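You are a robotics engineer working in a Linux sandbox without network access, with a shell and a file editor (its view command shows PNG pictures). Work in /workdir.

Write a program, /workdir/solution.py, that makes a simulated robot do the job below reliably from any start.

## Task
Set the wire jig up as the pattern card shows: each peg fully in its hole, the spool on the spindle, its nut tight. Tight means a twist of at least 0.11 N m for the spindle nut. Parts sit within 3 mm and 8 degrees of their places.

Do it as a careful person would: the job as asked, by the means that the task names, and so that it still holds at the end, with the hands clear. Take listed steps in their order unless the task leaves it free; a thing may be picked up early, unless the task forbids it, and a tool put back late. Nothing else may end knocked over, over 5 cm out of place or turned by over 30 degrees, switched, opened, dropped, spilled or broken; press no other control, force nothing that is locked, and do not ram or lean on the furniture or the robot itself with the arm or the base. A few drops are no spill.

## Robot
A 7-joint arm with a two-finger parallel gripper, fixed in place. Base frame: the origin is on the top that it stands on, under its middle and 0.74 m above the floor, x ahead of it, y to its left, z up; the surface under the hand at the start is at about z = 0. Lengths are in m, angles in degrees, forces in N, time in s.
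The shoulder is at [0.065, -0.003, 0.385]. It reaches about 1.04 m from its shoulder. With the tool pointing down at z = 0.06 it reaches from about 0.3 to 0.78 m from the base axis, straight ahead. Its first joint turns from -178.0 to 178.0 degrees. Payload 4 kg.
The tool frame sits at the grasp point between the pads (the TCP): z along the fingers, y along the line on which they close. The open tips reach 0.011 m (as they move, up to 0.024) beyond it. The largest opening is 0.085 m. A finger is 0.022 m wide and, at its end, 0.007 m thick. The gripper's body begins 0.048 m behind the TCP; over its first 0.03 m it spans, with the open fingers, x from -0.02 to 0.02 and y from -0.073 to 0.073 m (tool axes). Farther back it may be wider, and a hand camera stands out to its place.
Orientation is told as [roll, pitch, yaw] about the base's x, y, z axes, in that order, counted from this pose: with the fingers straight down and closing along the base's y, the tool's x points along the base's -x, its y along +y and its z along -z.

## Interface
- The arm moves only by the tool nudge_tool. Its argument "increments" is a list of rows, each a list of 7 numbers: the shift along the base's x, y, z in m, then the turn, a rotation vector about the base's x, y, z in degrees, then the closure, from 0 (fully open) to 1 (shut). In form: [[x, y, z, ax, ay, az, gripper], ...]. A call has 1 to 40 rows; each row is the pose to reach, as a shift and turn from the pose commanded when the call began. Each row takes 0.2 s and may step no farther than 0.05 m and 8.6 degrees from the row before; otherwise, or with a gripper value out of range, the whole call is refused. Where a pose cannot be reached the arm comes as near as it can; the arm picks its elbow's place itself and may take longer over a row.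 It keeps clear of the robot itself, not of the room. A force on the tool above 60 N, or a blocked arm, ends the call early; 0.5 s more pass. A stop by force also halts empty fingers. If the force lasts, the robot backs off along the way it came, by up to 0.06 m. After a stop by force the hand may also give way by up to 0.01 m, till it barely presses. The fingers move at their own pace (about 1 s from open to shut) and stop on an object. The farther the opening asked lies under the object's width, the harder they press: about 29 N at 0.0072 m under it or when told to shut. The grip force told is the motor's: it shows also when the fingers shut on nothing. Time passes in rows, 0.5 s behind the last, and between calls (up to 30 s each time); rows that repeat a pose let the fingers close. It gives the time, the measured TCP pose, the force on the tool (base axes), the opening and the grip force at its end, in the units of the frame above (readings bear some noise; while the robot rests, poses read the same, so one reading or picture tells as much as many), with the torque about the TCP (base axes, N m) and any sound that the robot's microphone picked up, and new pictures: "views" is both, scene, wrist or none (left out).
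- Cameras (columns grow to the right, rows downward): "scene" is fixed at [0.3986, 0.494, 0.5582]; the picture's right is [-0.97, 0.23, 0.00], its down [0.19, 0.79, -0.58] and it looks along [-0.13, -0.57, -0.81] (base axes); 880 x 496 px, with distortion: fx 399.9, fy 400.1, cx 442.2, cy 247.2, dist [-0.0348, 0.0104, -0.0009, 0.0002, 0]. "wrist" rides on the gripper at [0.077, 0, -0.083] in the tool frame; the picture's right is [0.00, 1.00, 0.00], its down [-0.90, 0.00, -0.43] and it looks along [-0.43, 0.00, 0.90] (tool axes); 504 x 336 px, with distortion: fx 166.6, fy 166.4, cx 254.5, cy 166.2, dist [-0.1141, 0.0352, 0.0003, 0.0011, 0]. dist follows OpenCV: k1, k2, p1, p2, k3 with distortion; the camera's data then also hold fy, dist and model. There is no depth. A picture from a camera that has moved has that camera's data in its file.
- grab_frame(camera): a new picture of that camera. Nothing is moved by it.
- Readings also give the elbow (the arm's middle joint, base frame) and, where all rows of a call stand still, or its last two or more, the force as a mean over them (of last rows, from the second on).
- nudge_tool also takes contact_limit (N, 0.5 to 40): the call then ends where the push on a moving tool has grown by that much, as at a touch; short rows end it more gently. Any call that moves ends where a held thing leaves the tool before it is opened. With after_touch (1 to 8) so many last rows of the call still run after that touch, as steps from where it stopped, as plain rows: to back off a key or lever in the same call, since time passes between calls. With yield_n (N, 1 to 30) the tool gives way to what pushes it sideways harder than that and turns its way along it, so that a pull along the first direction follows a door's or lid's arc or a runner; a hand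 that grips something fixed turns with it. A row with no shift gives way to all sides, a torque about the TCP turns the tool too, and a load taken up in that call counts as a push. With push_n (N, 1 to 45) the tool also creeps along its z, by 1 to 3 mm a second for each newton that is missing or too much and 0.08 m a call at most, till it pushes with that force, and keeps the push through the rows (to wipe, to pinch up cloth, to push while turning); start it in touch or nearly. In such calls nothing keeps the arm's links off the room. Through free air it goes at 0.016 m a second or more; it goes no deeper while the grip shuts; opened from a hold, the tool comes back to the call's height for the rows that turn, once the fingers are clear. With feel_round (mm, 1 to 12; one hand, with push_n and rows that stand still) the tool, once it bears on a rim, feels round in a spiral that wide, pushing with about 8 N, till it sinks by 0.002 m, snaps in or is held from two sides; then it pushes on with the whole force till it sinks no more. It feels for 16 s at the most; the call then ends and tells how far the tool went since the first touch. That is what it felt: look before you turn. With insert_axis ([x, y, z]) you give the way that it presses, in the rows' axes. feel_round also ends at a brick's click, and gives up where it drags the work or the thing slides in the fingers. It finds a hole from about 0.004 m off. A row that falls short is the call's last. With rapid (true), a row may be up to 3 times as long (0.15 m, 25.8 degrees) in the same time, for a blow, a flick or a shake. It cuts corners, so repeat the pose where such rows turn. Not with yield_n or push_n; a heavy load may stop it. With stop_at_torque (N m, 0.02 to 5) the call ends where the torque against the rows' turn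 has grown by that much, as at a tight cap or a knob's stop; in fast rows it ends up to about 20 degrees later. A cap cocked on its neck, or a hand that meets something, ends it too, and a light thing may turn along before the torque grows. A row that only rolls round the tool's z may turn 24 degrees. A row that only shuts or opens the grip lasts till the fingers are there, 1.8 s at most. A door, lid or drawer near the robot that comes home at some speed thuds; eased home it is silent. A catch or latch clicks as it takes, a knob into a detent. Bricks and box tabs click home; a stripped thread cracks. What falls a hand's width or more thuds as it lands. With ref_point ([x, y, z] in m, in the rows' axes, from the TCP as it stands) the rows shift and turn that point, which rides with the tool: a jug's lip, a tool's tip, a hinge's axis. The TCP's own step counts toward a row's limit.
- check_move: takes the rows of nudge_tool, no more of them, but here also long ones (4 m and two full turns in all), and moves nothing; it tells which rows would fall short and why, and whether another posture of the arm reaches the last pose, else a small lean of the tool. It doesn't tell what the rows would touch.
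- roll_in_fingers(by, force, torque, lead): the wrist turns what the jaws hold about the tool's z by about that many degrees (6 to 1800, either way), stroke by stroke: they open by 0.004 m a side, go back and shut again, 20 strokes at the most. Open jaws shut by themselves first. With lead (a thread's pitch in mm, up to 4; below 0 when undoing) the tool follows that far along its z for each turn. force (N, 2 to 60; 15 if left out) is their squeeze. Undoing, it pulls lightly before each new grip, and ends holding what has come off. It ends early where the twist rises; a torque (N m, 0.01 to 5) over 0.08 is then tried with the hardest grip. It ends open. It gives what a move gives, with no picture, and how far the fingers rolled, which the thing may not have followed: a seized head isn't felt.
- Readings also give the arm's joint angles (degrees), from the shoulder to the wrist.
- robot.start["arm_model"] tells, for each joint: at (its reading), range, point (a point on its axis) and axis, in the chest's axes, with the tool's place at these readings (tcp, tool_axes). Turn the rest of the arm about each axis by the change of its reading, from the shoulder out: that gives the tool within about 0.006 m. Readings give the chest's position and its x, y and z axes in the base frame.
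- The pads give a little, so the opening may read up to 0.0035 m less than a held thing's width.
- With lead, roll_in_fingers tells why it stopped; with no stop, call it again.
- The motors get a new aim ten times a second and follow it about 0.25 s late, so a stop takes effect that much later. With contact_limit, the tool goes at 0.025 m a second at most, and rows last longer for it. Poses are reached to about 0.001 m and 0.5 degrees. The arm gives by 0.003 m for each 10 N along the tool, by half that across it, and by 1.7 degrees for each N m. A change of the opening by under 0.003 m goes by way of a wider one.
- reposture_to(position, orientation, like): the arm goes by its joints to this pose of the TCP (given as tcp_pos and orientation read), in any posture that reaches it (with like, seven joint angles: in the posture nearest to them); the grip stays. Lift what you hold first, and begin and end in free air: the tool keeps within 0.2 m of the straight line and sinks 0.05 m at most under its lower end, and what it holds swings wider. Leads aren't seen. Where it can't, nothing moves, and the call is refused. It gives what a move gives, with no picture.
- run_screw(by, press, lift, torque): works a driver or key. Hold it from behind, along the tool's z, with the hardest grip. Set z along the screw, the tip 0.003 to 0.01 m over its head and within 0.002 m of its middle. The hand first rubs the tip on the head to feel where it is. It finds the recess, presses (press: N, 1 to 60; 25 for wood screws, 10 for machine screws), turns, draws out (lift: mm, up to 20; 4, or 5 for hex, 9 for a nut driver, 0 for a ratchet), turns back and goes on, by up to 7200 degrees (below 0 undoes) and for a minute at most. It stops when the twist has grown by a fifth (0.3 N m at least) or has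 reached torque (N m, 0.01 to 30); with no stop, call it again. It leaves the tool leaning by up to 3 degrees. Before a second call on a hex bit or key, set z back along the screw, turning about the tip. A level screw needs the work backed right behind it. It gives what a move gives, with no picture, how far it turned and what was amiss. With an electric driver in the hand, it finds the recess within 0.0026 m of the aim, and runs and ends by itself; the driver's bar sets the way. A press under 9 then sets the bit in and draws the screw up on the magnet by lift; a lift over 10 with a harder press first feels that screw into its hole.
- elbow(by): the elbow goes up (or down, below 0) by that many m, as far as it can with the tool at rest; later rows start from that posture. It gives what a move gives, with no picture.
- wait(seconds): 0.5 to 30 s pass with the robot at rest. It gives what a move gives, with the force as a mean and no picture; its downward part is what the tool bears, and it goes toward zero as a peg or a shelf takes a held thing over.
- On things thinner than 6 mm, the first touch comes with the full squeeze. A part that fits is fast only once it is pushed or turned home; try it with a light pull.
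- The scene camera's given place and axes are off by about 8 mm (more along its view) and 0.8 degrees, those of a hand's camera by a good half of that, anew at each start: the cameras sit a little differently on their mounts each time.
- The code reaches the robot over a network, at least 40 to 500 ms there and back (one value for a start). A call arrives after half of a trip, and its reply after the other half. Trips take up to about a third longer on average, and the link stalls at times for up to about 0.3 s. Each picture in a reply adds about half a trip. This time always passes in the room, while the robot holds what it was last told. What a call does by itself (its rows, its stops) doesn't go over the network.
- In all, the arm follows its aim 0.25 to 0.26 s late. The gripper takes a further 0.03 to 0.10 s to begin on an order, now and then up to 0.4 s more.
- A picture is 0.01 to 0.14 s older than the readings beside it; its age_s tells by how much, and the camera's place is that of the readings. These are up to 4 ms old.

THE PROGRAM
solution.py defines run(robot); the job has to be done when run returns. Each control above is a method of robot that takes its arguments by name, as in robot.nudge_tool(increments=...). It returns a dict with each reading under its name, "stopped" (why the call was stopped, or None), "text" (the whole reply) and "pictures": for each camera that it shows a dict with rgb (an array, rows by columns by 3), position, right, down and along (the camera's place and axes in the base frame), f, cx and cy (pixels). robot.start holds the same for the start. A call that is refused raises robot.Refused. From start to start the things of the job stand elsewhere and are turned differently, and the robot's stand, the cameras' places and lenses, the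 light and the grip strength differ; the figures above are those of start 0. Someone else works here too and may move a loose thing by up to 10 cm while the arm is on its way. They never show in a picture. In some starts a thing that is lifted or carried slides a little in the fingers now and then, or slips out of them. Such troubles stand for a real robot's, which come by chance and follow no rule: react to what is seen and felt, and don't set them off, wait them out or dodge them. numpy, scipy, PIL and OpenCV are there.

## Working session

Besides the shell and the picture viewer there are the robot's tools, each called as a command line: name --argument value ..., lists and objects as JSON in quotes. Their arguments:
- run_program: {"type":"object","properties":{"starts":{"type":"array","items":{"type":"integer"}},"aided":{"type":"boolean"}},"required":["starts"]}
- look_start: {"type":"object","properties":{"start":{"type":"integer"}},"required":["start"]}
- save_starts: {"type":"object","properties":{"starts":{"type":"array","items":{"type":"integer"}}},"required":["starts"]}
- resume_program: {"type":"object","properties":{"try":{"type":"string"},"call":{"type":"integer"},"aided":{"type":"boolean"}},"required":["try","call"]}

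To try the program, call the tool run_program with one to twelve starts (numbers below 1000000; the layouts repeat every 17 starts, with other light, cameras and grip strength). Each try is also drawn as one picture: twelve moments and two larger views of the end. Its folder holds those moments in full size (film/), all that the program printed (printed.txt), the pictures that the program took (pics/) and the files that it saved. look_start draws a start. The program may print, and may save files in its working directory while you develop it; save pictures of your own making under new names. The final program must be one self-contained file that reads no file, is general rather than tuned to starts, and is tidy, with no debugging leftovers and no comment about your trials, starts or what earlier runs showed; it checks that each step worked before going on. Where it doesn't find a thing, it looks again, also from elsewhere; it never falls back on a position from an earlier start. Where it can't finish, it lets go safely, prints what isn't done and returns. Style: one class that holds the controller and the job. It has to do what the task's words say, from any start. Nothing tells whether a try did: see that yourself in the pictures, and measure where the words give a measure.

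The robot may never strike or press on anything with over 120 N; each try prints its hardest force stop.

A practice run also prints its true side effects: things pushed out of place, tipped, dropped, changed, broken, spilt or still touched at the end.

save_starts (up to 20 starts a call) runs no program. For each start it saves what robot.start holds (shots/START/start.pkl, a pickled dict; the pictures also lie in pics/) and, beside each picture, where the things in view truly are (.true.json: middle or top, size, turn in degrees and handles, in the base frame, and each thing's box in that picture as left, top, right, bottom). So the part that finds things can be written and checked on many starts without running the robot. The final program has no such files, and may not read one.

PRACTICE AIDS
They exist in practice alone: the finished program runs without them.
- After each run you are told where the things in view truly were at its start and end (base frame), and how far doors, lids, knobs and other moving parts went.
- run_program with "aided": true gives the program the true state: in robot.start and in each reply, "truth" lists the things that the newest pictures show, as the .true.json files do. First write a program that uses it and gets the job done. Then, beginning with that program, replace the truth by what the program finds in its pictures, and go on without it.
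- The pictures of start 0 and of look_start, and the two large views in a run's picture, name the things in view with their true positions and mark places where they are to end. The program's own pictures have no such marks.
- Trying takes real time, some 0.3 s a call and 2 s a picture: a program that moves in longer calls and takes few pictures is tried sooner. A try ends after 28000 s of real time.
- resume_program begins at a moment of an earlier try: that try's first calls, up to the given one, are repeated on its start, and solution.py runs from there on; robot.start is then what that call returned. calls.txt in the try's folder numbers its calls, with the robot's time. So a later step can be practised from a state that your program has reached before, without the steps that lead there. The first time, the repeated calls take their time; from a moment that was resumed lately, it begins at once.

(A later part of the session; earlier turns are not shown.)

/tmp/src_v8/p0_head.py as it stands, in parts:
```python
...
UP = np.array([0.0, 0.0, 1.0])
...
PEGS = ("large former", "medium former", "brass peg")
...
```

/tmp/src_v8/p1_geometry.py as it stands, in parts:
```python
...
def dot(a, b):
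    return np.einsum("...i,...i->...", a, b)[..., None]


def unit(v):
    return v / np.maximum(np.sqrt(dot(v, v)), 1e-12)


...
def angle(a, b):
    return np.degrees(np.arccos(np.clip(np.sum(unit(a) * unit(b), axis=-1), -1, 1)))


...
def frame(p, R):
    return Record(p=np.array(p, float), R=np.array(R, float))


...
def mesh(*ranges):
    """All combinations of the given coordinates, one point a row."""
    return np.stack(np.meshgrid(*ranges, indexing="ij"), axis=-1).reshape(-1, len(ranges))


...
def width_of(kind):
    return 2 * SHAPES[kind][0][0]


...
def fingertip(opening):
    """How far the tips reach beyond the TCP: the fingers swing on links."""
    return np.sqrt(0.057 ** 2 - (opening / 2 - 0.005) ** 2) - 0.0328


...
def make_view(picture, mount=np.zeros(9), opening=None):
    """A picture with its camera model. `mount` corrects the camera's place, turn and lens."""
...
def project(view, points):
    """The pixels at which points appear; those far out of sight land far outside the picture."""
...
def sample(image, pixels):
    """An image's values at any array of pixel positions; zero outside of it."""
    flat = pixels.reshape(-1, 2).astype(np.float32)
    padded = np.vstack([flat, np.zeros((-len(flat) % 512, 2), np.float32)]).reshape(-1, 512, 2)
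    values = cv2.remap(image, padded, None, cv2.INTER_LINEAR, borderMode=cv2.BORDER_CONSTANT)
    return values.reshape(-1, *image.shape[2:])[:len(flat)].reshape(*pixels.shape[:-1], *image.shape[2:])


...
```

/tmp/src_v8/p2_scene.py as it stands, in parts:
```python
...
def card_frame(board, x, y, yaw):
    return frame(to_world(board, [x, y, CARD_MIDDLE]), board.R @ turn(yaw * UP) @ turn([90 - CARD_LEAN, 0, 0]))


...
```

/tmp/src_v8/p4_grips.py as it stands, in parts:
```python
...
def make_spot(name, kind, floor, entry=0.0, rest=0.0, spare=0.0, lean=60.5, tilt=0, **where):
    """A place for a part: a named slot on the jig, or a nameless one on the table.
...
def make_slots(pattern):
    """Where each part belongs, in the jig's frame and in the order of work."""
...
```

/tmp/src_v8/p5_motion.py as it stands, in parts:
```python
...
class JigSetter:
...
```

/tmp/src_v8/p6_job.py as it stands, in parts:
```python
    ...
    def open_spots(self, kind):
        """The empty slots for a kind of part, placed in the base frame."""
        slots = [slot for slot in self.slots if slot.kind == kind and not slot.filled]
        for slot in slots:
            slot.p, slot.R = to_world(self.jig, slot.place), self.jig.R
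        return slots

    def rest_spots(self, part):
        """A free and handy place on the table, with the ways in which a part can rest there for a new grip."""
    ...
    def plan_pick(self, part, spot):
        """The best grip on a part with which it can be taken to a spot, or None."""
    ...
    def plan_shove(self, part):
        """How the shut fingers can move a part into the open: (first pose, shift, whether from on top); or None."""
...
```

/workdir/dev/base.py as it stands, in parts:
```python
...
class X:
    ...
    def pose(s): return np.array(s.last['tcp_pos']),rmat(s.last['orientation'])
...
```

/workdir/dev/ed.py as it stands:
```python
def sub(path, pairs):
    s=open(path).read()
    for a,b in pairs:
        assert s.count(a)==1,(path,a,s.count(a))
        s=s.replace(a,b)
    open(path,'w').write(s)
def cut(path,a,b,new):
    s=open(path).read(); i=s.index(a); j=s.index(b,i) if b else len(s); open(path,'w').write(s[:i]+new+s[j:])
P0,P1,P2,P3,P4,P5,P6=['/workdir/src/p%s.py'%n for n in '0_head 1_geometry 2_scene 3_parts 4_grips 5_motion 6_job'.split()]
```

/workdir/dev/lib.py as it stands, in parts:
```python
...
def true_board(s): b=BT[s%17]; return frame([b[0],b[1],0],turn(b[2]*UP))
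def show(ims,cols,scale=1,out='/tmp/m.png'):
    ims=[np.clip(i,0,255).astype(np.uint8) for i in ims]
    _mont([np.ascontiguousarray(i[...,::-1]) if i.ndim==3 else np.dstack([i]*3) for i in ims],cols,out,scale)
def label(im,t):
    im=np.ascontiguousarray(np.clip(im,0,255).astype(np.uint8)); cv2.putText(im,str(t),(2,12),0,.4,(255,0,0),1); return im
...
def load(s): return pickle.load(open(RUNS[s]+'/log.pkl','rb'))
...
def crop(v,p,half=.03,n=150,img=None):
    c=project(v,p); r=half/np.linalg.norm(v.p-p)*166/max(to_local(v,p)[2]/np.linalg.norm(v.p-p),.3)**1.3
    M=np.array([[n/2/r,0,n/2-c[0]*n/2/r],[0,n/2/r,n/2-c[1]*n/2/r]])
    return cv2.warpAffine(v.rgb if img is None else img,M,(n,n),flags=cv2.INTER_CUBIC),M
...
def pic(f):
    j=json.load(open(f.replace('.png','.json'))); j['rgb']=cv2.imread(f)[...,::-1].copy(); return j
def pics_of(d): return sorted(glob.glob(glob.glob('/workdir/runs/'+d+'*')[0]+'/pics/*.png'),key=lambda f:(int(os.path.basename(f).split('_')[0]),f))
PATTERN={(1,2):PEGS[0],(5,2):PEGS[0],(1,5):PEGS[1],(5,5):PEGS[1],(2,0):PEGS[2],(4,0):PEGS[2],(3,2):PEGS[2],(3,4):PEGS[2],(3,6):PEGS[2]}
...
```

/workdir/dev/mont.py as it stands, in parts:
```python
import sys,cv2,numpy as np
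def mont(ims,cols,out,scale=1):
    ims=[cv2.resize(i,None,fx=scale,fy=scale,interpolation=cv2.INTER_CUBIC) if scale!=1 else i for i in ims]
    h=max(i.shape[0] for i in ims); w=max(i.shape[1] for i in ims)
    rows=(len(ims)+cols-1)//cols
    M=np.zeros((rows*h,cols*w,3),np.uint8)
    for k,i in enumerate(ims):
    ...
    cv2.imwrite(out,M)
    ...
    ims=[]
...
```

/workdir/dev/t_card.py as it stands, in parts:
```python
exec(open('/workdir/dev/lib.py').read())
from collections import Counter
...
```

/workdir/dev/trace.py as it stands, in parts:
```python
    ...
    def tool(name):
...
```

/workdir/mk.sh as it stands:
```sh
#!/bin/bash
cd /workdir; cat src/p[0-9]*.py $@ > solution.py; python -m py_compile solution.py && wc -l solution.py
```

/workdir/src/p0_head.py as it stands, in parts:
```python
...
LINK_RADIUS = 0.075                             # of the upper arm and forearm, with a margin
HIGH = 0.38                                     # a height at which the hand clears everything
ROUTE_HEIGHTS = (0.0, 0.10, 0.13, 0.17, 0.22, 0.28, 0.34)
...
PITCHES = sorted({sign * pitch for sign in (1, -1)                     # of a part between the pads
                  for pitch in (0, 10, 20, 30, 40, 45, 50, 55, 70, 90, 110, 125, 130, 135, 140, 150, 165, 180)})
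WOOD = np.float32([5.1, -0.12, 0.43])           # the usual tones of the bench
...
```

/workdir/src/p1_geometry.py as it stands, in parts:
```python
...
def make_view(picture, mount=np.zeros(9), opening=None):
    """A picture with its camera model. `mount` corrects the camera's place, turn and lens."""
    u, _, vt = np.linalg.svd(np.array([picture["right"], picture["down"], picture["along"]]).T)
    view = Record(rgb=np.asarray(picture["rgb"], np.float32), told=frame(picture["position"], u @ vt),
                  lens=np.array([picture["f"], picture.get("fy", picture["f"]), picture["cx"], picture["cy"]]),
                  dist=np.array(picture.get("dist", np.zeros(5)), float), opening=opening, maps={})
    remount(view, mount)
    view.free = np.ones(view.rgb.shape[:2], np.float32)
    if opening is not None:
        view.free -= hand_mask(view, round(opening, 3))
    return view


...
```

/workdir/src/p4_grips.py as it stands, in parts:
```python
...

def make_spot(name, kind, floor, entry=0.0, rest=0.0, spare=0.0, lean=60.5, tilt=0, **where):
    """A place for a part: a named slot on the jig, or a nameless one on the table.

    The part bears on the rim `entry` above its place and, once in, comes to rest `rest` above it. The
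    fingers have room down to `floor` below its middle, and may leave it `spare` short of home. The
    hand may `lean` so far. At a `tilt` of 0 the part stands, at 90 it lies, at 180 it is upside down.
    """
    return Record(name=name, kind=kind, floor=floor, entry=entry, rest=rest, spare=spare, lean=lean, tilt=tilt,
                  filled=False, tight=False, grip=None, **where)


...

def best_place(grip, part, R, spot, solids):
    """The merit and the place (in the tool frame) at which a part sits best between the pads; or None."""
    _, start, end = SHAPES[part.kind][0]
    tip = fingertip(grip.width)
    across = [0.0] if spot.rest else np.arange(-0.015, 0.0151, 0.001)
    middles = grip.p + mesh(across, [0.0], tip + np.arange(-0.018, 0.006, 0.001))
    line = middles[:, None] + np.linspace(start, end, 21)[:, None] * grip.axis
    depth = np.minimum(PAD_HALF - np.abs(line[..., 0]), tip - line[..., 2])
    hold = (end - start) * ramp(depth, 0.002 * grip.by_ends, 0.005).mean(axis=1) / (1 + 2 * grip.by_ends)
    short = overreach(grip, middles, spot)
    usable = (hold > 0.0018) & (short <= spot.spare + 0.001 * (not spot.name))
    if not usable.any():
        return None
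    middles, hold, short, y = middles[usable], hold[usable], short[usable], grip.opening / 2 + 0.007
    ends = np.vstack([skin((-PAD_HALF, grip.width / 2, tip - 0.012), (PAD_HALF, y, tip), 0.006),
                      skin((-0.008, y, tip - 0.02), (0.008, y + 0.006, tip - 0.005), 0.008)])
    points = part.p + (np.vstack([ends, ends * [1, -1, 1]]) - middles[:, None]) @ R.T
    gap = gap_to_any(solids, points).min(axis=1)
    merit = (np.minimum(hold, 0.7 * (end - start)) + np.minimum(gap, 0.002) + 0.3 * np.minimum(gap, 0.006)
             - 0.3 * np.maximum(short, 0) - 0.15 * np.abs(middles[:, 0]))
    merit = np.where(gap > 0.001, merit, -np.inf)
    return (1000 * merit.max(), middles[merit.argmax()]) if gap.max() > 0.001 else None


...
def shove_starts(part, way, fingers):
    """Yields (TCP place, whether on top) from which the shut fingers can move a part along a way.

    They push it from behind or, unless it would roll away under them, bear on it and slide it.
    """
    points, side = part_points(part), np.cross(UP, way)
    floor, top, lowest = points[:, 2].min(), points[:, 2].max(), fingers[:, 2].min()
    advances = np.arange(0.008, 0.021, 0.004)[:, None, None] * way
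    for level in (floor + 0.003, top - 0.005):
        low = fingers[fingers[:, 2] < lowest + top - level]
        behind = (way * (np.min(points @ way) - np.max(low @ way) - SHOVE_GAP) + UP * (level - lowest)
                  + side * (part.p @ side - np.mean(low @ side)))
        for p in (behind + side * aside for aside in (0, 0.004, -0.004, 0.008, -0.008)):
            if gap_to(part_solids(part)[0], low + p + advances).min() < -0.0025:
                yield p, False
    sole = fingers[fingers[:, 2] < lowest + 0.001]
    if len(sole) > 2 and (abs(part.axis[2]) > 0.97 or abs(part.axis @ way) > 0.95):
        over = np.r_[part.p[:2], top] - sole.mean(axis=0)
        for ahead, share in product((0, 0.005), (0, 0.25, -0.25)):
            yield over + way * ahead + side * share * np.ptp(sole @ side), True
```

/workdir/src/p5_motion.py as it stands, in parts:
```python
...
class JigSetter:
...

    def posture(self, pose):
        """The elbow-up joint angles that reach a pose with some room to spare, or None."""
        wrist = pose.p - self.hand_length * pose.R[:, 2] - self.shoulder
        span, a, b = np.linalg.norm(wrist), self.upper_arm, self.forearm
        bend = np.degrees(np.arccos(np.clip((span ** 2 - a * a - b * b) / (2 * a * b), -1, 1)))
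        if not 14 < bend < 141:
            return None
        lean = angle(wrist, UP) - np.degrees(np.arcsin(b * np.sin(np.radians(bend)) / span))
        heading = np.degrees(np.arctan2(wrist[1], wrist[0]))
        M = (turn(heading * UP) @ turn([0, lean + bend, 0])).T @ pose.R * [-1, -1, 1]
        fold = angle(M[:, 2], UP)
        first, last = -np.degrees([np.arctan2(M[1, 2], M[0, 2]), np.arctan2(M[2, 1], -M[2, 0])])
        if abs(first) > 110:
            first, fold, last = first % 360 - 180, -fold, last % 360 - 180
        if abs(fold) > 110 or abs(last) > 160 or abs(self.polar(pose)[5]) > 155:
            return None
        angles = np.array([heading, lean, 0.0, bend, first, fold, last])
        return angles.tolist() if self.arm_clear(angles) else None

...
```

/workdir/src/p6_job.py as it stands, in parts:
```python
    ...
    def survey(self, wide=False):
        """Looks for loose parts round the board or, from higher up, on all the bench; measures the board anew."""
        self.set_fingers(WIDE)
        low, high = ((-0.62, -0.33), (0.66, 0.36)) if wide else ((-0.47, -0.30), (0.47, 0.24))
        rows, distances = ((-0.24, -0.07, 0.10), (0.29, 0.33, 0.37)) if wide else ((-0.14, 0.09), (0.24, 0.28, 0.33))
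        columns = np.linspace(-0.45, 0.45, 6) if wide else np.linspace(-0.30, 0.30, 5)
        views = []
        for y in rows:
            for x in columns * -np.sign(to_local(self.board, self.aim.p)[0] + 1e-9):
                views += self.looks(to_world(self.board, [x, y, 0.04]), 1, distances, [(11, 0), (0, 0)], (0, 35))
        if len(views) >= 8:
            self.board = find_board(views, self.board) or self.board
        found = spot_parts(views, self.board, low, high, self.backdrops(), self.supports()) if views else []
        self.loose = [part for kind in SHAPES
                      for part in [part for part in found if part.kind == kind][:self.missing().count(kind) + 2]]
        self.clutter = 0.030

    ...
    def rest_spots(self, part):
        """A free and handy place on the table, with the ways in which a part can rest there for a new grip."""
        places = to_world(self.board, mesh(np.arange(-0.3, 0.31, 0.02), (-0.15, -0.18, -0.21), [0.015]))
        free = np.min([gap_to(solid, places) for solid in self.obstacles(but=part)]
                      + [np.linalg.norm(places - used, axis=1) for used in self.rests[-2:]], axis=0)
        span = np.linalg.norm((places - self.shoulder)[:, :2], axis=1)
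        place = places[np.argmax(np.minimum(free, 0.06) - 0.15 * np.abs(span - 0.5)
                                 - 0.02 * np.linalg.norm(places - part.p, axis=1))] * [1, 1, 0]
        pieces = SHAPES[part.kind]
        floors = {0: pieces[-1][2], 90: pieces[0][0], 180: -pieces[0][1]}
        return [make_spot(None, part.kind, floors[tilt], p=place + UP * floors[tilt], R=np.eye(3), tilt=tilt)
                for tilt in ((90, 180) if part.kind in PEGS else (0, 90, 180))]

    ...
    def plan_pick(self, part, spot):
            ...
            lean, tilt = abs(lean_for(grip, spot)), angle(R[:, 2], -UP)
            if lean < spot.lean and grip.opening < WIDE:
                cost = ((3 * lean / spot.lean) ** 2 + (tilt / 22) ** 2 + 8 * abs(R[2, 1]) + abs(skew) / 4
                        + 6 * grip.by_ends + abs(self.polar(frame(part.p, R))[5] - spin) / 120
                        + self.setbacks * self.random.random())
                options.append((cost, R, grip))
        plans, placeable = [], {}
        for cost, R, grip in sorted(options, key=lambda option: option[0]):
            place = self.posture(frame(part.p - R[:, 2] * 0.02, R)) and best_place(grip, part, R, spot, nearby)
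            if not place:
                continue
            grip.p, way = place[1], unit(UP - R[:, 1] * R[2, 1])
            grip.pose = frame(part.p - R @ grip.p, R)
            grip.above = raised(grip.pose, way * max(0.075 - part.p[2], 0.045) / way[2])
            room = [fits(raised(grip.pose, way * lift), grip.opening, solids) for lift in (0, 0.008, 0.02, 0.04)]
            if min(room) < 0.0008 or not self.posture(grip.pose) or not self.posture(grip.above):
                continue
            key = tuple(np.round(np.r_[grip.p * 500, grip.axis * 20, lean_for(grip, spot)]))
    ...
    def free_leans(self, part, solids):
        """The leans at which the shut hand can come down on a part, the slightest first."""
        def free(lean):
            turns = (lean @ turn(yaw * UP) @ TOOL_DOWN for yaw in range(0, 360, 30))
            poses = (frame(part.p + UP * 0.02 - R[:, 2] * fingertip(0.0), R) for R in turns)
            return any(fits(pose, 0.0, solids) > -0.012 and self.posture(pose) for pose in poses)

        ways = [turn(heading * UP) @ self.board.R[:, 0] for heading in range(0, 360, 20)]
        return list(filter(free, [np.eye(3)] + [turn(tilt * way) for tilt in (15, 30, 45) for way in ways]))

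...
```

run_program --starts '[340000,340001,340004,340014,340016]'

```text
start 340000: the program ran to its end; ended at 1061 s after 529 calls; force stops 0; side effects: none; picture: runs/040_start340000/film.png
truly, at the start (base frame, m): wire jig middle [0.454, 0.12, 0.035], turned -135.0 degrees; large former middle [0.351, 0.217, 0.016], turned -10.0 degrees; large former middle [0.691, 0.192, 0.016], turned -115.0 degrees; medium former middle [0.465, 0.322, 0.016], turned 102.0 degrees; medium former middle [0.723, 0.33, 0.016], turned -92.0 degrees; brass peg middle [0.493, 0.343, 0.016], turned 151.0 degrees; brass peg middle [0.675, 0.319, 0.03], turned -6.0 degrees; brass peg middle [0.419, 0.252, 0.016], turned -59.0 degrees; brass peg middle [0.742, 0.224, 0.016], turned 157.0 degrees; brass peg middle [0.555, 0.374, 0.016], turned 168.0 degrees; copper spool middle [0.23, 0.098, 0.011], turned -115.0 degrees; spindle nut middle [0.323, 0.152, 0.007], turned -47.0 degrees
truly, at the end (base frame, m): wire jig middle [0.454, 0.119, 0.035], turned -135.0 degrees; large former middle [0.463, 0.101, 0.039], turned -40.0 degrees; large former middle [0.521, 0.157, 0.039], turned 166.0 degrees; medium former middle [0.421, 0.143, 0.039], turned 86.0 degrees; medium former middle [0.478, 0.2, 0.039], turned -91.0 degrees; brass peg middle [0.464, 0.158, 0.039], turned 136.0 degrees; brass peg middle [0.492, 0.129, 0.039], turned 23.0 degrees; brass peg middle [0.436, 0.186, 0.039], turned -74.0 degrees; brass peg middle [0.506, 0.087, 0.039], turned 157.0 degrees; brass peg middle [0.535, 0.115, 0.039], turned 138.0 degrees; copper spool middle [0.411, 0.047, 0.033], turned -97.0 degrees; spindle nut middle [0.411, 0.048, 0.053], turned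 -55.0 degrees; jig parts board middle [0.478, 0.144, 0.013], turned -135.0 degrees; jig pattern card middle [0.635, -0.016, 0.133], turned -137.0 degrees
Setback: the fingers met something beside the spool.
The jig is set up as the card shows.

start 340001: the program ran to its end; ended at 1918 s after 1138 calls; force stops 0; side effects: none; picture: runs/040_start340001/film.png
truly, at the start (base frame, m): wire jig middle [0.482, 0.113, 0.035], turned 49.0 degrees; large former middle [0.557, 0.355, 0.028], turned 68.0 degrees; large former middle [0.547, 0.426, 0.016], turned -170.0 degrees; medium former middle [0.709, 0.407, 0.016], turned -135.0 degrees; medium former middle [0.412, 0.257, 0.016], turned 18.0 degrees; brass peg middle [0.619, 0.423, 0.016], turned 120.0 degrees; brass peg middle [0.484, 0.339, 0.016], turned -124.0 degrees; brass peg middle [0.413, 0.199, 0.028], turned -137.0 degrees; brass peg middle [0.523, 0.291, 0.028], turned -127.0 degrees; brass peg middle [0.66, 0.358, 0.028], turned -138.0 degrees; copper spool middle [0.334, -0.09, 0.023], turned 48.0 degrees; spindle nut middle [0.344, 0.189, 0.007], turned 136.0 degrees
truly, at the end (base frame, m): wire jig middle [0.481, 0.112, 0.035], turned 49.0 degrees; large former middle [0.471, 0.131, 0.039], turned 12.0 degrees; large former middle [0.418, 0.071, 0.039], turned 164.0 degrees; medium former middle [0.515, 0.091, 0.039], turned -162.0 degrees; medium former middle [0.463, 0.031, 0.039], turned -7.0 degrees; brass peg middle [0.474, 0.074, 0.039], turned 94.0 degrees; brass peg middle [0.185, 0.356, 0.006], turned -12.0 degrees; brass peg middle [0.504, 0.048, 0.039], turned -162.0 degrees; brass peg middle [0.444, 0.1, 0.039], turned -167.0 degrees; brass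 peg middle [0.401, 0.112, 0.039], turned -161.0 degrees; copper spool middle [0.521, 0.187, 0.033], turned 82.0 degrees; spindle nut middle [0.52, 0.187, 0.053], turned 131.0 degrees; jig parts board middle [0.478, 0.144, 0.013], turned -135.0 degrees; jig pattern card middle [0.66, -0.041, 0.133], turned -130.0 degrees
Setback: the brass peg left the fingers.
Not done: brass peg in E1

start 340004: the program ran to its end; ended at 886 s after 453 calls; force stops 0; side effects: none; picture: runs/040_start340004/film.png
truly, at the start (base frame, m): wire jig middle [0.49, 0.156, 0.035], turned -135.0 degrees; large former middle [0.698, 0.248, 0.028], turned -150.0 degrees; large former middle [0.745, 0.409, 0.016], turned 59.0 degrees; medium former middle [0.648, 0.271, 0.028], turned -92.0 degrees; medium former middle [0.678, 0.471, 0.016], turned -128.0 degrees; brass peg middle [0.611, 0.39, 0.028], turned -64.0 degrees; brass peg middle [0.371, 0.213, 0.016], turned 139.0 degrees; brass peg middle [0.662, 0.437, 0.028], turned -80.0 degrees; brass peg middle [0.523, 0.314, 0.028], turned 144.0 degrees; brass peg middle [0.51, 0.346, 0.016], turned -3.0 degrees; copper spool middle [0.368, -0.072, 0.023], turned 168.0 degrees; spindle nut middle [0.356, 0.063, 0.019], turned 28.0 degrees; jig pattern card middle [0.675, -0.035, 0.133], turned -125.0 degrees; jig parts board middle [0.513, 0.179, 0.013], turned -135.0 degrees
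truly, at the end (base frame, m): wire jig middle [0.49, 0.156, 0.035], turned -135.0 degrees; large former middle [0.499, 0.137, 0.039], turned -179.0 degrees; large former middle [0.556, 0.194, 0.039], turned -16.0 degrees; medium former middle [0.457, 0.179, 0.039], turned -93.0 degrees; medium former middle [0.514, 0.235, 0.039], turned -143.0 degrees; brass peg middle [0.542, 0.123, 0.039], turned -78.0 degrees; brass peg middle [0.57, 0.151, 0.039], turned 124.0 degrees; brass peg middle [0.527, 0.165, 0.039], turned -96.0 degrees; brass peg middle [0.499, 0.194, 0.039], turned 128.0 degrees; brass peg middle [0.471, 0.222, 0.039], turned -19.0 degrees; copper spool middle [0.446, 0.084, 0.033], turned 168.0 degrees; spindle nut middle [0.446, 0.084, 0.053], turned 33.0 degrees; jig parts board middle [0.513, 0.179, 0.013], turned -135.0 degrees; jig pattern card middle [0.675, -0.035, 0.133], turned -125.0 degrees
The jig is set up as the card shows.

start 340014: the program ran to its end; ended at 1220 s after 683 calls; force stops 0; side effects: none; picture: runs/040_start340014/film.png
truly, at the start (base frame, m): wire jig middle [0.392, 0.313, 0.035], turned 123.0 degrees; large former middle [0.639, 0.393, 0.016], turned -33.0 degrees; large former middle [0.707, 0.095, 0.016], turned 174.0 degrees; medium former middle [0.563, 0.35, 0.016], turned 166.0 degrees; medium former middle [0.731, 0.342, 0.016], turned 83.0 degrees; brass peg middle [0.701, 0.355, 0.016], turned -173.0 degrees; brass peg middle [0.759, 0.198, 0.006], turned 82.0 degrees; brass peg middle [0.52, 0.134, 0.028], turned -178.0 degrees; brass peg middle [0.694, 0.3, 0.028], turned 160.0 degrees; brass peg middle [0.771, 0.249, 0.016], turned -9.0 degrees; copper spool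 middle [0.176, 0.304, 0.023], turned 102.0 degrees; spindle nut middle [0.171, 0.238, 0.019], turned 133.0 degrees; jig parts board middle [0.44, 0.214, 0.013], turned 180.0 degrees
truly, at the end (base frame, m): wire jig middle [0.392, 0.313, 0.035], turned 123.0 degrees; large former middle [0.415, 0.241, 0.039], turned 112.0 degrees; large former middle [0.372, 0.308, 0.039], turned -152.0 degrees; medium former middle [0.465, 0.273, 0.039], turned 140.0 degrees; medium former middle [0.422, 0.34, 0.038], turned 101.0 degrees; brass peg middle [0.393, 0.274, 0.039], turned -171.0 degrees; brass peg middle [0.349, 0.27, 0.039], turned -80.0 degrees; brass peg middle [0.427, 0.295, 0.039], turned -160.0 degrees; brass peg middle [0.371, 0.235, 0.039], turned -167.0 degrees; brass peg middle [0.461, 0.317, 0.039], turned 8.0 degrees; copper spool middle [0.331, 0.371, 0.033], turned 89.0 degrees; spindle nut middle [0.331, 0.371, 0.053], turned 126.0 degrees; jig parts board middle [0.44, 0.214, 0.013], turned 180.0 degrees; jig pattern card middle [0.393, -0.051, 0.133], turned 178.0 degrees
Setback: the large former left the fingers.
The jig is set up as the card shows.

start 340016: the program ran to its end; ended at 2188 s after 1357 calls; force stops 0; side effects: none; picture: runs/040_start340016/film.png
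truly, at the start (base frame, m): wire jig middle [0.643, 0.236, 0.035], turned 0.0 degrees; large former middle [0.438, 0.101, 0.014], turned -180.0 degrees; large former middle [0.338, 0.324, 0.028], turned 0.0 degrees; medium former middle [0.5, 0.086, 0.016], turned 154.0 degrees; medium former middle [0.294, 0.166, 0.016], turned -150.0 degrees; brass peg middle [0.295, 0.239, 0.006], turned -88.0 degrees; brass peg middle [0.303, 0.352, 0.016], turned -27.0 degrees; brass peg middle [0.404, 0.259, 0.028], turned -71.0 degrees; brass peg middle [0.256, 0.241, 0.016], turned 153.0 degrees; brass peg middle [0.586, 0.099, 0.016], turned -99.0 degrees; copper spool middle [0.874, 0.343, 0.02], turned 97.0 degrees; spindle nut middle [0.77, 0.086, 0.007], turned 42.0 degrees; jig pattern card middle [0.578, 0.483, 0.133], turned 8.0 degrees; jig parts board middle [0.61, 0.236, 0.013], turned 0.0 degrees
truly, at the end (base frame, m): wire jig middle [0.644, 0.236, 0.035], turned 0.0 degrees; large former middle [0.57, 0.256, 0.039], turned -175.0 degrees; large former middle [0.65, 0.256, 0.039], turned 14.0 degrees; medium former middle [0.651, 0.196, 0.039], turned 154.0 degrees; medium former middle [0.571, 0.196, 0.039], turned -165.0 degrees; brass peg middle [0.591, 0.296, 0.039], turned -60.0 degrees; brass peg middle [0.61, 0.216, 0.039], turned -57.0 degrees; brass peg middle [0.63, 0.296, 0.039], turned -87.0 degrees; brass peg middle [0.61, 0.176, 0.039], turned 123.0 degrees; brass peg middle [0.61, 0.256, 0.039], turned -84.0 degrees; copper spool middle [0.952, 0.403, 0.011], turned 59.0 degrees; spindle nut middle [0.77, 0.086, 0.007], turned 42.0 degrees; jig parts board middle [0.61, 0.236, 0.013], turned 0.0 degrees; jig pattern card middle [0.578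, 0.483, 0.133], turned 8.0 degrees
Setback: no grip was found on the spool.
Setback: no grip was found on the spool.
Setback: no grip was found on the spool.
Setback: no grip was found on the spool.
Setback: no grip was found on the spool.
Setback: no grip was found on the spool.
Setback: no grip was found on the spool.
Setback: no grip was found on the spool.
Setback: no grip was found on the spool.
Setback: no grip was found on the spool.
Setback: no grip was found on the spool.
Setback: no grip was found on the spool.
Setback: no grip was found on the spool.
Setback: no grip was found on the spool.
Setback: no grip was found on the spool.
Setback: no grip was found on the spool.
Setback: no grip was found on the spool.
Setback: no grip was found on the spool.
Setback: no grip was found on the spool.
Setback: no grip was found on the spool.
Setback: no grip was found on the spool.
Not done: spool on the spindle; nut tight on the spindle
```

View /workdir/runs/040_start340016/film.png

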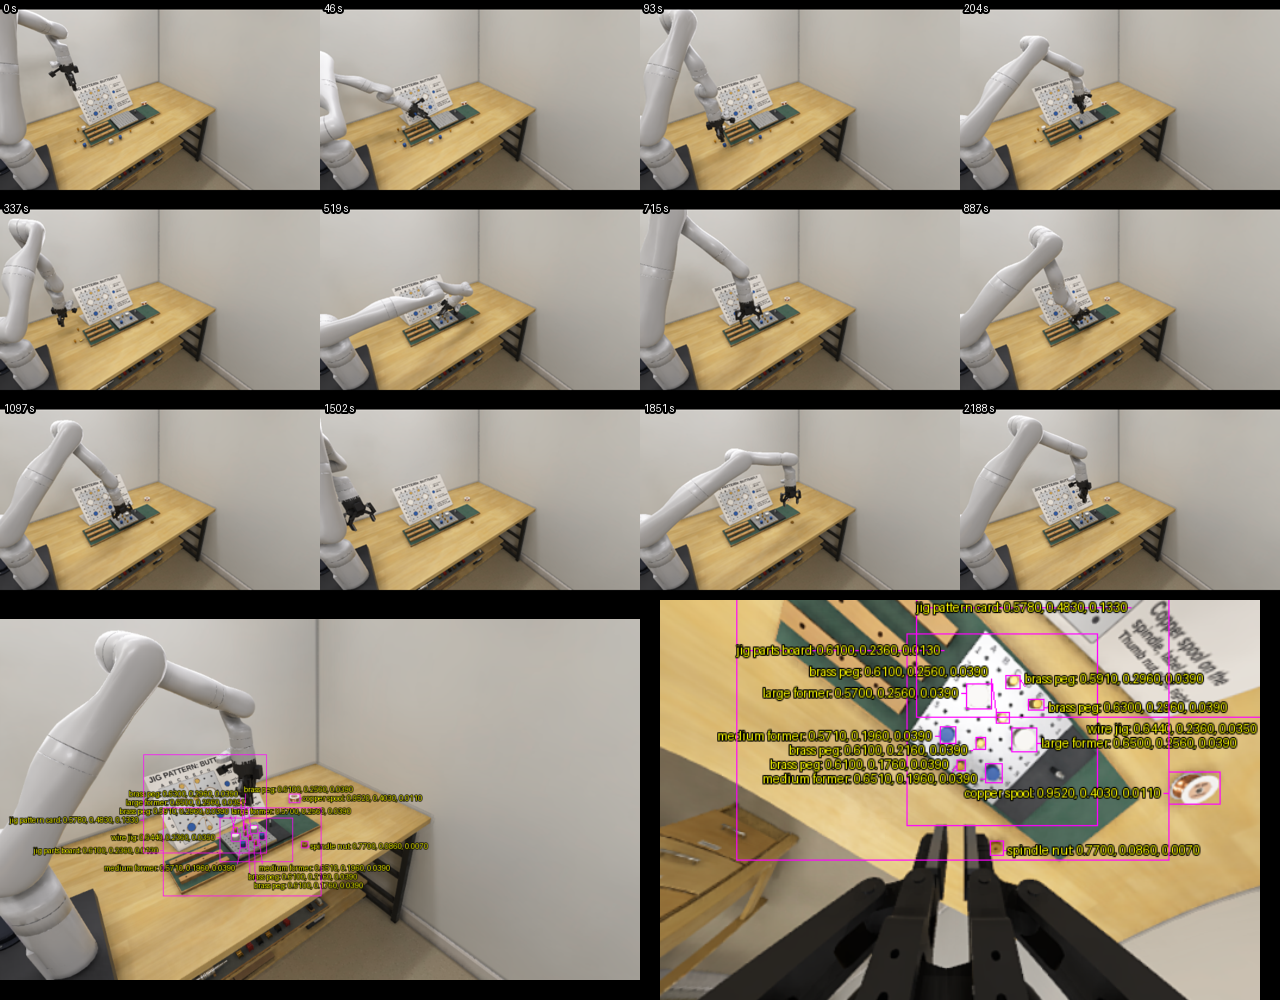

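View /workdir/runs/040_start340001/film.png

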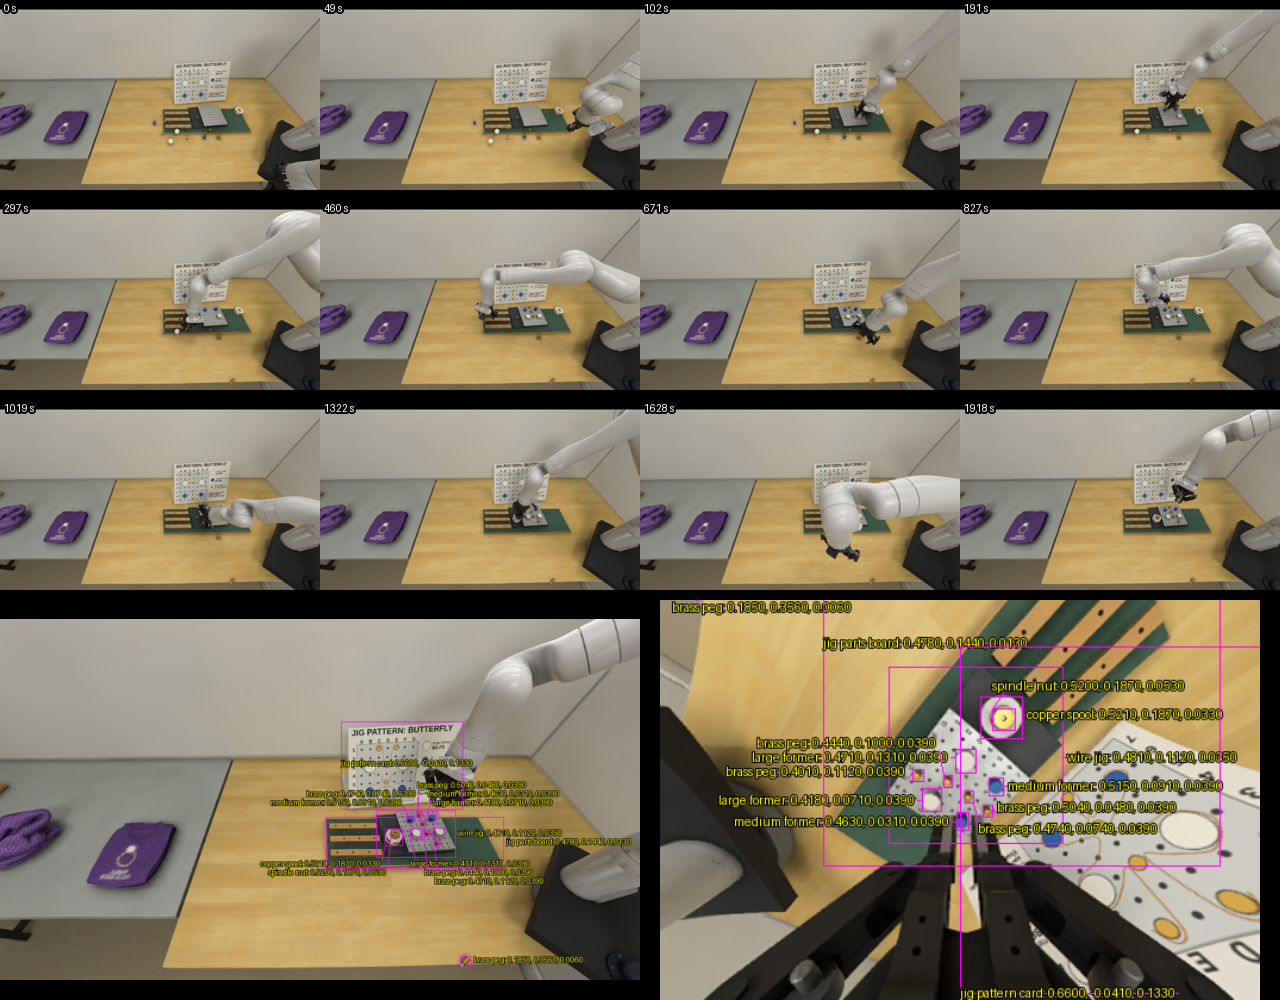

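```bash
cd /workdir; cat > /tmp/t.py <<'EOF'
exec(open('/workdir/dev/lib.py').read())
ims=[]; c=np.array([.91,.37,.015]); T={l.split()[0]:l.split()[1] for l in open('/workdir/runs/040_start340016/calls.txt') if l[0].isdigit()}
for f in pics_of('040_start340016'):
    if 'scene' in f: continue
    j=json.load(open(f.replace('.png','.json')))
    if np.linalg.norm(np.array(j['position'])-c)>.42: continue
    v=make_view(pic(f),np.zeros(9),.0853)
    if sample(v.free,project(v,c+mesh([-.04,.04],[-.03,.03],[0]))).min()>.99:
        n=int(os.path.basename(f).split('_')[0]); ims.append(label(crop(v,c,.13,170)[0],'%d %s'%(n,T.get(str(n)))))
print(len(ims)); show(ims[:48],8)
EOF
python /tmp/t.py
```

```text
120
```

View /tmp/m.png

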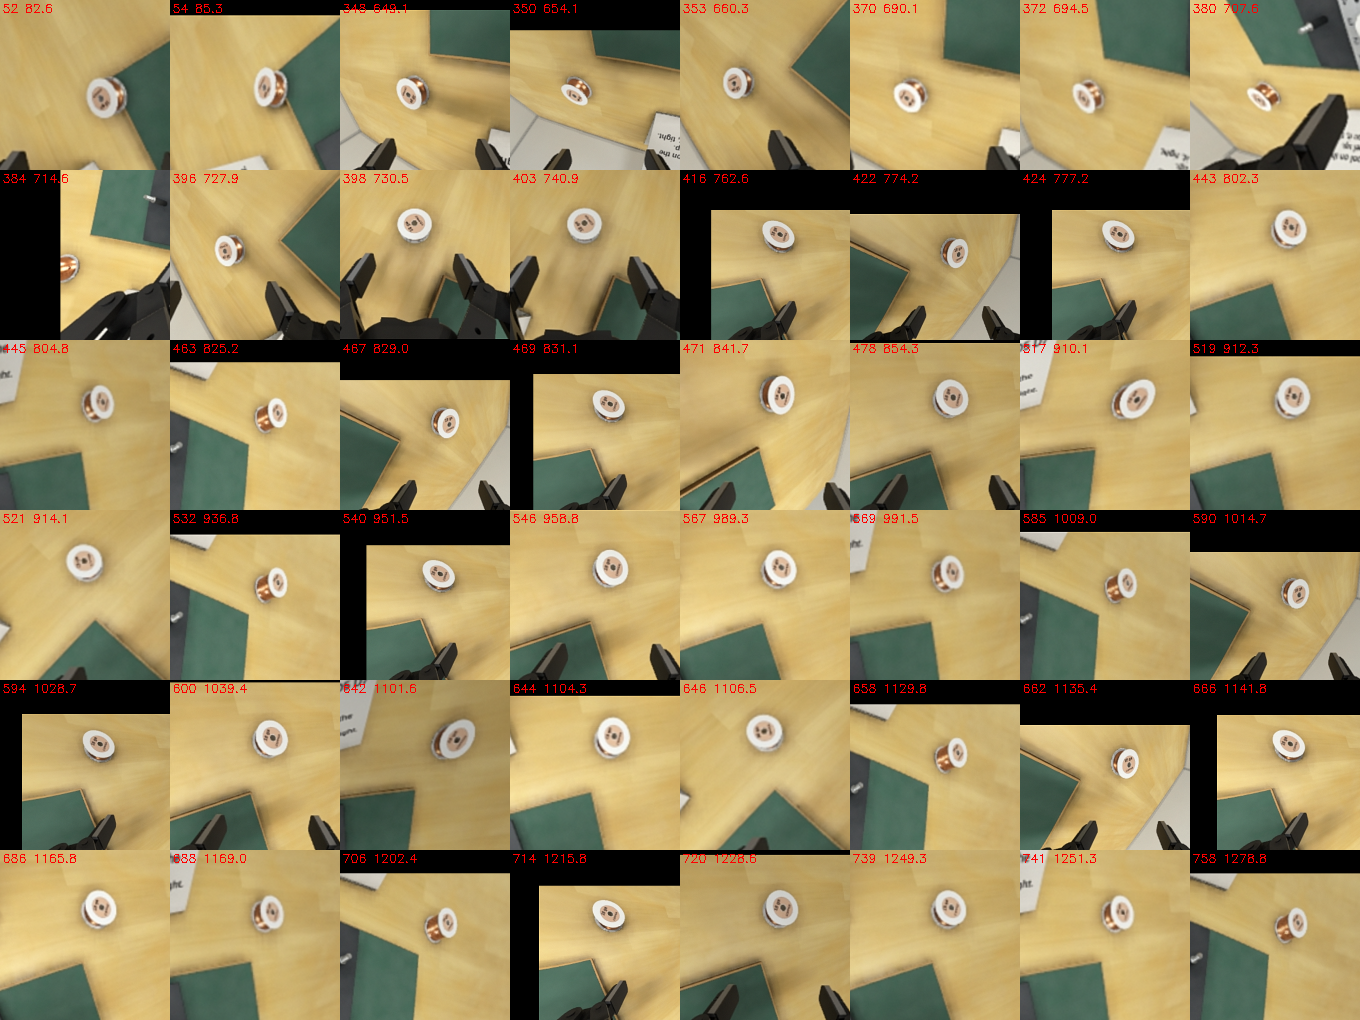

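save_starts --starts '[340016]'

```text
shots/340016: start.pkl, pics/000_scene.true.json, pics/000_wrist.true.json
```

```bash
cd /workdir; cat > dev/t_reach.py <<'EOF'
exec(open('/workdir/dev/lib.py').read())
J=JigSetter(Record(start=pickle.load(open('/workdir/shots/340016/start.pkl','rb'))))
J.board=true_board(16); J.card=card_frame(J.board,-.098,.22,8); J.jig=frame([.61,.236,.034],np.eye(3)); J.slots=make_slots(PATTERN); J.clutter=.03
print(J.shoulder,J.upper_arm,J.forearm,J.hand_length,J.arm.limits)
way=unit((np.array([.952,.403,0])-J.shoulder)*[1,1,0]); print('spool at',np.linalg.norm((np.array([.952,.403,0])-J.shoulder)[:2]))
side=np.cross(UP,way)
for kind,h,axis in [('spool',.0124,-UP),('nut',.009,-UP),('brass peg',.021,-UP),('large former',.021,-UP),('large former',.010,UP),('brass peg',.006,way),('brass peg',.006,side),('medium former',.01,side),('medium former',.01,unit(side+way))]:
    for s in J.slots: s.filled=kind not in PEGS and s.kind!=kind and s.kind!='nut'
    out=[]
    for r in np.arange(.88,1.031,.015):
        part=Record(kind=kind,p=J.shoulder*[1,1,0]+way*r+UP*h,axis=axis,margin=.0015,score=1); J.loose=[part]; res='-'
        for spot in J.open_spots(kind)[:1]+J.rest_spots(part):
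            g=J.plan_pick(part,spot)
            if g: res='%s%.0f'%('S' if spot.name else 'r',angle(g.pose.R[:,2],-UP)); break
        else:
            p=J.plan_shove(part)
            if p: res='%s%.0f'%('drag' if p[2] else 'push',p[1]@way*1e3)
        out.append('%.3f:%s'%(r,res))
    print(kind,h,*out,flush=True)
EOF
time python dev/t_reach.py; cat dev/resume192.py
```

```text
[0.06  0.    0.385] 0.42075823224269776 0.3144122453086075 0.30950016155084636 [[-175. -126. -175.    2. -175. -117. -175.]
 [ 175.  126.  175.  145.  175.  117.  175.]]
spool at 0.9788120350710855
spool 0.0124 0.880:S45 0.895:S40 0.910:S40 0.925:S45 0.940:S50 0.955:r55 0.970:- 0.985:- 1.000:- 1.015:- 1.030:-
nut 0.009 0.880:r30 0.895:r40 0.910:r40 0.925:r45 0.940:r45 0.955:r50 0.970:r55 0.985:- 1.000:- 1.015:- 1.030:-
brass peg 0.021 0.880:S30 0.895:S40 0.910:S40 0.925:S40 0.940:S45 0.955:S50 0.970:S55 0.985:- 1.000:- 1.015:- 1.030:-
large former 0.021 0.880:S30 0.895:S40 0.910:S40 0.925:S40 0.940:S45 0.955:S50 0.970:S55 0.985:- 1.000:- 1.015:- 1.030:-
large former 0.01 0.880:r55 0.895:r55 0.910:r55 0.925:r55 0.940:r55 0.955:r55 0.970:r55 0.985:- 1.000:- 1.015:- 1.030:-
brass peg 0.006 0.880:S50 0.895:S50 0.910:S50 0.925:S50 0.940:S50 0.955:S50 0.970:S60 0.985:- 1.000:- 1.015:- 1.030:-
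brass peg 0.006 0.880:r30 0.895:r38 0.910:r38 0.925:r45 0.940:r45 0.955:r52 0.970:r60 0.985:- 1.000:- 1.015:- 1.030:-
medium former 0.01 0.880:r30 0.895:r38 0.910:r38 0.925:r45 0.940:r45 0.955:r52 0.970:r60 0.985:- 1.000:- 1.015:- 1.030:-
medium former 0.01 0.880:S50 0.895:r35 0.910:r40 0.925:r45 0.940:r50 0.955:r50 0.970:r60 0.985:- 1.000:- 1.015:- 1.030:-


START0={'arm_model': {'at': [35.01, 35.82, -8.86, 85.72, 6.04, 58.93, 134.66], 'range': [[-175.0, 175.0], [-126.0, 126.0], [-175.0, 175.0], [2.0, 145.0], [-175.0, 175.0], [-117.0, 117.0], [-175.0, 175.0]], 'point': [[0.06, 0.0, -0.1283], [0.0631, -0.0044, 0.0], [0.1676, 0.061, 0.1706], [0.2642, 0.1363, 0.3418], [0.3854, 0.268, 0.2348], [0.4491, 0.3327, 0.1802], [0.4489, 0.3328, 0.0127]], 'axis': [[0.0, 0.0, 1.0], [-0.5737, 0.8191, 0.0], [-0.4793, -0.3357, -0.8109], [-0.6691, 0.7377, 0.0901], [-0.6022, -0.6092, 0.516], [-0.7112, 0.703, 0.0], [0.0, 0.0, 1.0]], 'slides': [False, False, False, False, False, False, False], 'tcp': [0.4489, 0.3328, -0.1293], 'tool_axes': [[-1.0, 0.0001, 0.0], [0.0001, 1.0, 0.0], [0.0, 0.0, -1.0]]}, 'chest position': [0.0, -0.0001, 0.3847], 'chest axes': [[1.0, 0.0, 0.0], [0.0, 1.0, 0.0], [0.0, 0.0, 1.0]], 'tcp_pos': [0.4489, 0.3327, 0.2553], 'orientation': [0.0, 0.0, 0.0]}
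_init=JigSetter.__init__
def init(self,robot):
    _init(self,Record(start=START0)); self.robot,self.reading=robot,robot.start; self.aim=self.measured()
    self.opening=robot.start['gripper_width']; self.line(self.aim.p+UP*.1); self.set_fingers(WIDE)
    robot.start['pictures']=robot.grab_frame(camera='scene')['pictures']
JigSetter.__init__=init
def inject(J,robot,P):
    f=J.find_fixtures
    def g():
        f(); T=robot.grab_frame(camera='scene')['truth']+robot.grab_frame(camera='wrist')['truth']
        for s in J.slots: s.filled=any(t['name']==s.kind and np.linalg.norm(to_world(J.jig,s.place)-t['centre'])<.009 for t in T)
        P('FILLED',[s.filled for s in J.slots])
    J.find_fixtures=g
real	1m2.865s
user	1m2.891s
sys	0m0.136s
```

```bash
cd /workdir; cat > /tmp/e.py <<'EOF'
exec(open('/workdir/dev/ed.py').read())
sub(P0,[('45, 50, 55, 70,','45, 50, 55, 60, 70,'),
('''HIGH = 0.38 ''','''BENDS = (11, 141)                               # of the elbow, with some room to spare
HIGH = 0.38 ''')])
sub(P4,[('spare=0.0, lean=60.5, tilt=0','spare=0.0, lean=59.5, tilt=0'),
('''def best_place(grip, part, R, spot, solids):
    """The merit and the place (in the tool frame) at which a part sits best between the pads; or None."""
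''','''def best_place(grip, part, R, spot, solids, in_reach):
    """The merit and the place (in the tool frame) at which a part sits best between the pads; or None.

    A part that is only to be set down may be held at the very tips, if the arm gets no closer.
    """
'''),
('''    usable = (hold > 0.0018) & (short <= spot.spare + 0.001 * (not spot.name))
''','''    usable = (hold > 0.0018) & (short <= spot.spare + 0.001 * (not spot.name))
    if not spot.name:
        usable &= in_reach(part.p - middles @ R.T, R)
'''),
('''        for ahead, share in product((0, 0.005), (0, 0.25, -0.25)):''',
'''        for ahead, share in product(np.arange(0, max(0.4 * width_of(part.kind), 0.006), 0.005), (0, 0.25, -0.25)):''')])
sub(P5,[('''    def posture(self, pose):
        """The elbow-up joint angles that reach a pose with some room to spare, or None."""
        wrist = pose.p - self.hand_length * pose.R[:, 2] - self.shoulder
        span, a, b = np.linalg.norm(wrist), self.upper_arm, self.forearm
        bend = np.degrees(np.arccos(np.clip((span ** 2 - a * a - b * b) / (2 * a * b), -1, 1)))
        if not 14 < bend < 141:
            return None
        lean = angle(wrist, UP) - np.degrees(np.arcsin(b * np.sin(np.radians(bend)) / span))
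''','''    def stretch(self, places, R):
        """The way from the shoulder to the wrist, and the elbow's bend, for places of the tool."""
        wrist, a, b = places - self.hand_length * R[:, 2] - self.shoulder, self.upper_arm, self.forearm
        return wrist, np.degrees(np.arccos(np.clip((dot(wrist, wrist)[..., 0] - a * a - b * b) / (2 * a * b), -1, 1)))

    def in_reach(self, places, R):
        return self.stretch(places, R)[1] > BENDS[0]

    def posture(self, pose):
        """The elbow-up joint angles that reach a pose with some room to spare, or None."""
        wrist, bend = self.stretch(pose.p, pose.R)
        if not BENDS[0] < bend < BENDS[1]:
            return None
        lean = angle(wrist, UP) - np.degrees(np.arcsin(self.forearm * np.sin(np.radians(bend)) / np.linalg.norm(wrist)))
''')])
sub(P6,[('''        return [make_spot(None, part.kind, floors[tilt], p=place + UP * floors[tilt], R=np.eye(3), tilt=tilt)
''','''        return [make_spot(None, part.kind, floors[tilt], lean=60.5, tilt=tilt, p=place + UP * floors[tilt], R=np.eye(3))
'''),
('''            place = self.posture(frame(part.p - R[:, 2] * 0.02, R)) and best_place(grip, part, R, spot, nearby)
''','''            place = (self.posture(frame(part.p - R[:, 2] * 0.025, R))
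                     and best_place(grip, part, R, spot, nearby, self.in_reach))
'''),
('''            poses = (frame(part.p + UP * 0.02 - R[:, 2] * fingertip(0.0), R) for R in turns)
''','''            poses = (frame(part.p + UP * 0.02 - R[:, 2] * (fingertip(0.0) + 0.3 * width_of(part.kind)), R) for R in turns)
'''),
('for tilt in (15, 30, 45) for way','for tilt in (15, 30, 45, 60) for way'),
('''((-0.62, -0.33), (0.66, 0.36)) if wide''','''((-0.72, -0.40), (0.66, 0.42)) if wide'''),
('''((-0.24, -0.07, 0.10), (0.29, 0.33, 0.37))''','''((-0.28, -0.09, 0.10), (0.29, 0.33, 0.37))''')])
EOF
python /tmp/e.py; time python dev/t_reach.py
```

```text
[0.06  0.    0.385] 0.42075823224269776 0.3144122453086075 0.30950016155084636 [[-175. -126. -175.    2. -175. -117. -175.]
 [ 175.  126.  175.  145.  175.  117.  175.]]
spool at 0.9788120350710855
spool 0.0124 0.880:S45 0.895:S40 0.910:S40 0.925:S45 0.940:S45 0.955:S50 0.970:r55 0.985:r60 1.000:drag-50 1.015:- 1.030:-
nut 0.009 0.880:r30 0.895:r40 0.910:r40 0.925:r40 0.940:r45 0.955:r50 0.970:r55 0.985:r60 1.000:- 1.015:- 1.030:-
brass peg 0.021 0.880:S30 0.895:S40 0.910:S40 0.925:S40 0.940:S45 0.955:S50 0.970:S55 0.985:r60 1.000:- 1.015:- 1.030:-
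large former 0.021 0.880:S30 0.895:S40 0.910:S40 0.925:S40 0.940:S45 0.955:S50 0.970:S55 0.985:r60 1.000:drag-60 1.015:- 1.030:-
large former 0.01 0.880:r55 0.895:r55 0.910:r55 0.925:r55 0.940:r55 0.955:r55 0.970:r55 0.985:drag-89 1.000:drag-60 1.015:- 1.030:-
brass peg 0.006 0.880:S50 0.895:S50 0.910:S50 0.925:S50 0.940:S50 0.955:S50 0.970:S60 0.985:S60 1.000:- 1.015:- 1.030:-
brass peg 0.006 0.880:r30 0.895:r38 0.910:r38 0.925:r45 0.940:r45 0.955:r52 0.970:r60 0.985:- 1.000:- 1.015:- 1.030:-
medium former 0.01 0.880:r30 0.895:r38 0.910:r38 0.925:r45 0.940:r45 0.955:r52 0.970:r52 0.985:r60 1.000:- 1.015:- 1.030:-
medium former 0.01 0.880:S50 0.895:S50 0.910:r45 0.925:r40 0.940:r45 0.955:r50 0.970:r60 0.985:push-3 1.000:- 1.015:- 1.030:-
real	1m26.825s
user	1m26.476s
sys	0m0.428s
```

```bash
cd /workdir; cat > /tmp/e.py <<'EOF'
exec(open('/workdir/dev/ed.py').read())
sub(P6,[('((-0.72, -0.40), (0.66, 0.42))','((-0.68, -0.38), (0.66, 0.42))'),
('''            poses = (frame(part.p + UP * 0.02 - R[:, 2] * (fingertip(0.0) + 0.3 * width_of(part.kind)), R) for R in turns)
''','''            back = fingertip(0.0) + 0.3 * width_of(part.kind)
            poses = (frame(part.p + UP * 0.02 - R[:, 2] * back, R) for R in turns)
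''')])
EOF
python /tmp/e.py; awk 'length>120' src/*; ./mk.sh dev/trace.py; sed -n 335,356p runs/040_start340016/calls.txt | tr '\n' ';'
```

```text
2023 solution.py
335 628.6 s grab_frame;336 631.6 s nudge_tool;337 631.8 s grab_frame;338 633.9 s elbow;339 636.0 s nudge_tool;340 636.2 s grab_frame;341 637.8 s elbow;342 639.5 s nudge_tool;343 639.7 s grab_frame;344 643.3 s nudge_tool;345 646.0 s nudge_tool;346 646.2 s grab_frame;347 648.9 s nudge_tool;348 649.1 s grab_frame;349 653.9 s nudge_tool;350 654.1 s grab_frame;351 657.5 s nudge_tool;352 659.4 s nudge_tool;353 660.3 s nudge_tool;354 661.5 s nudge_tool;355 661.8 s grab_frame;356 665.9 s nudge_tool;
```

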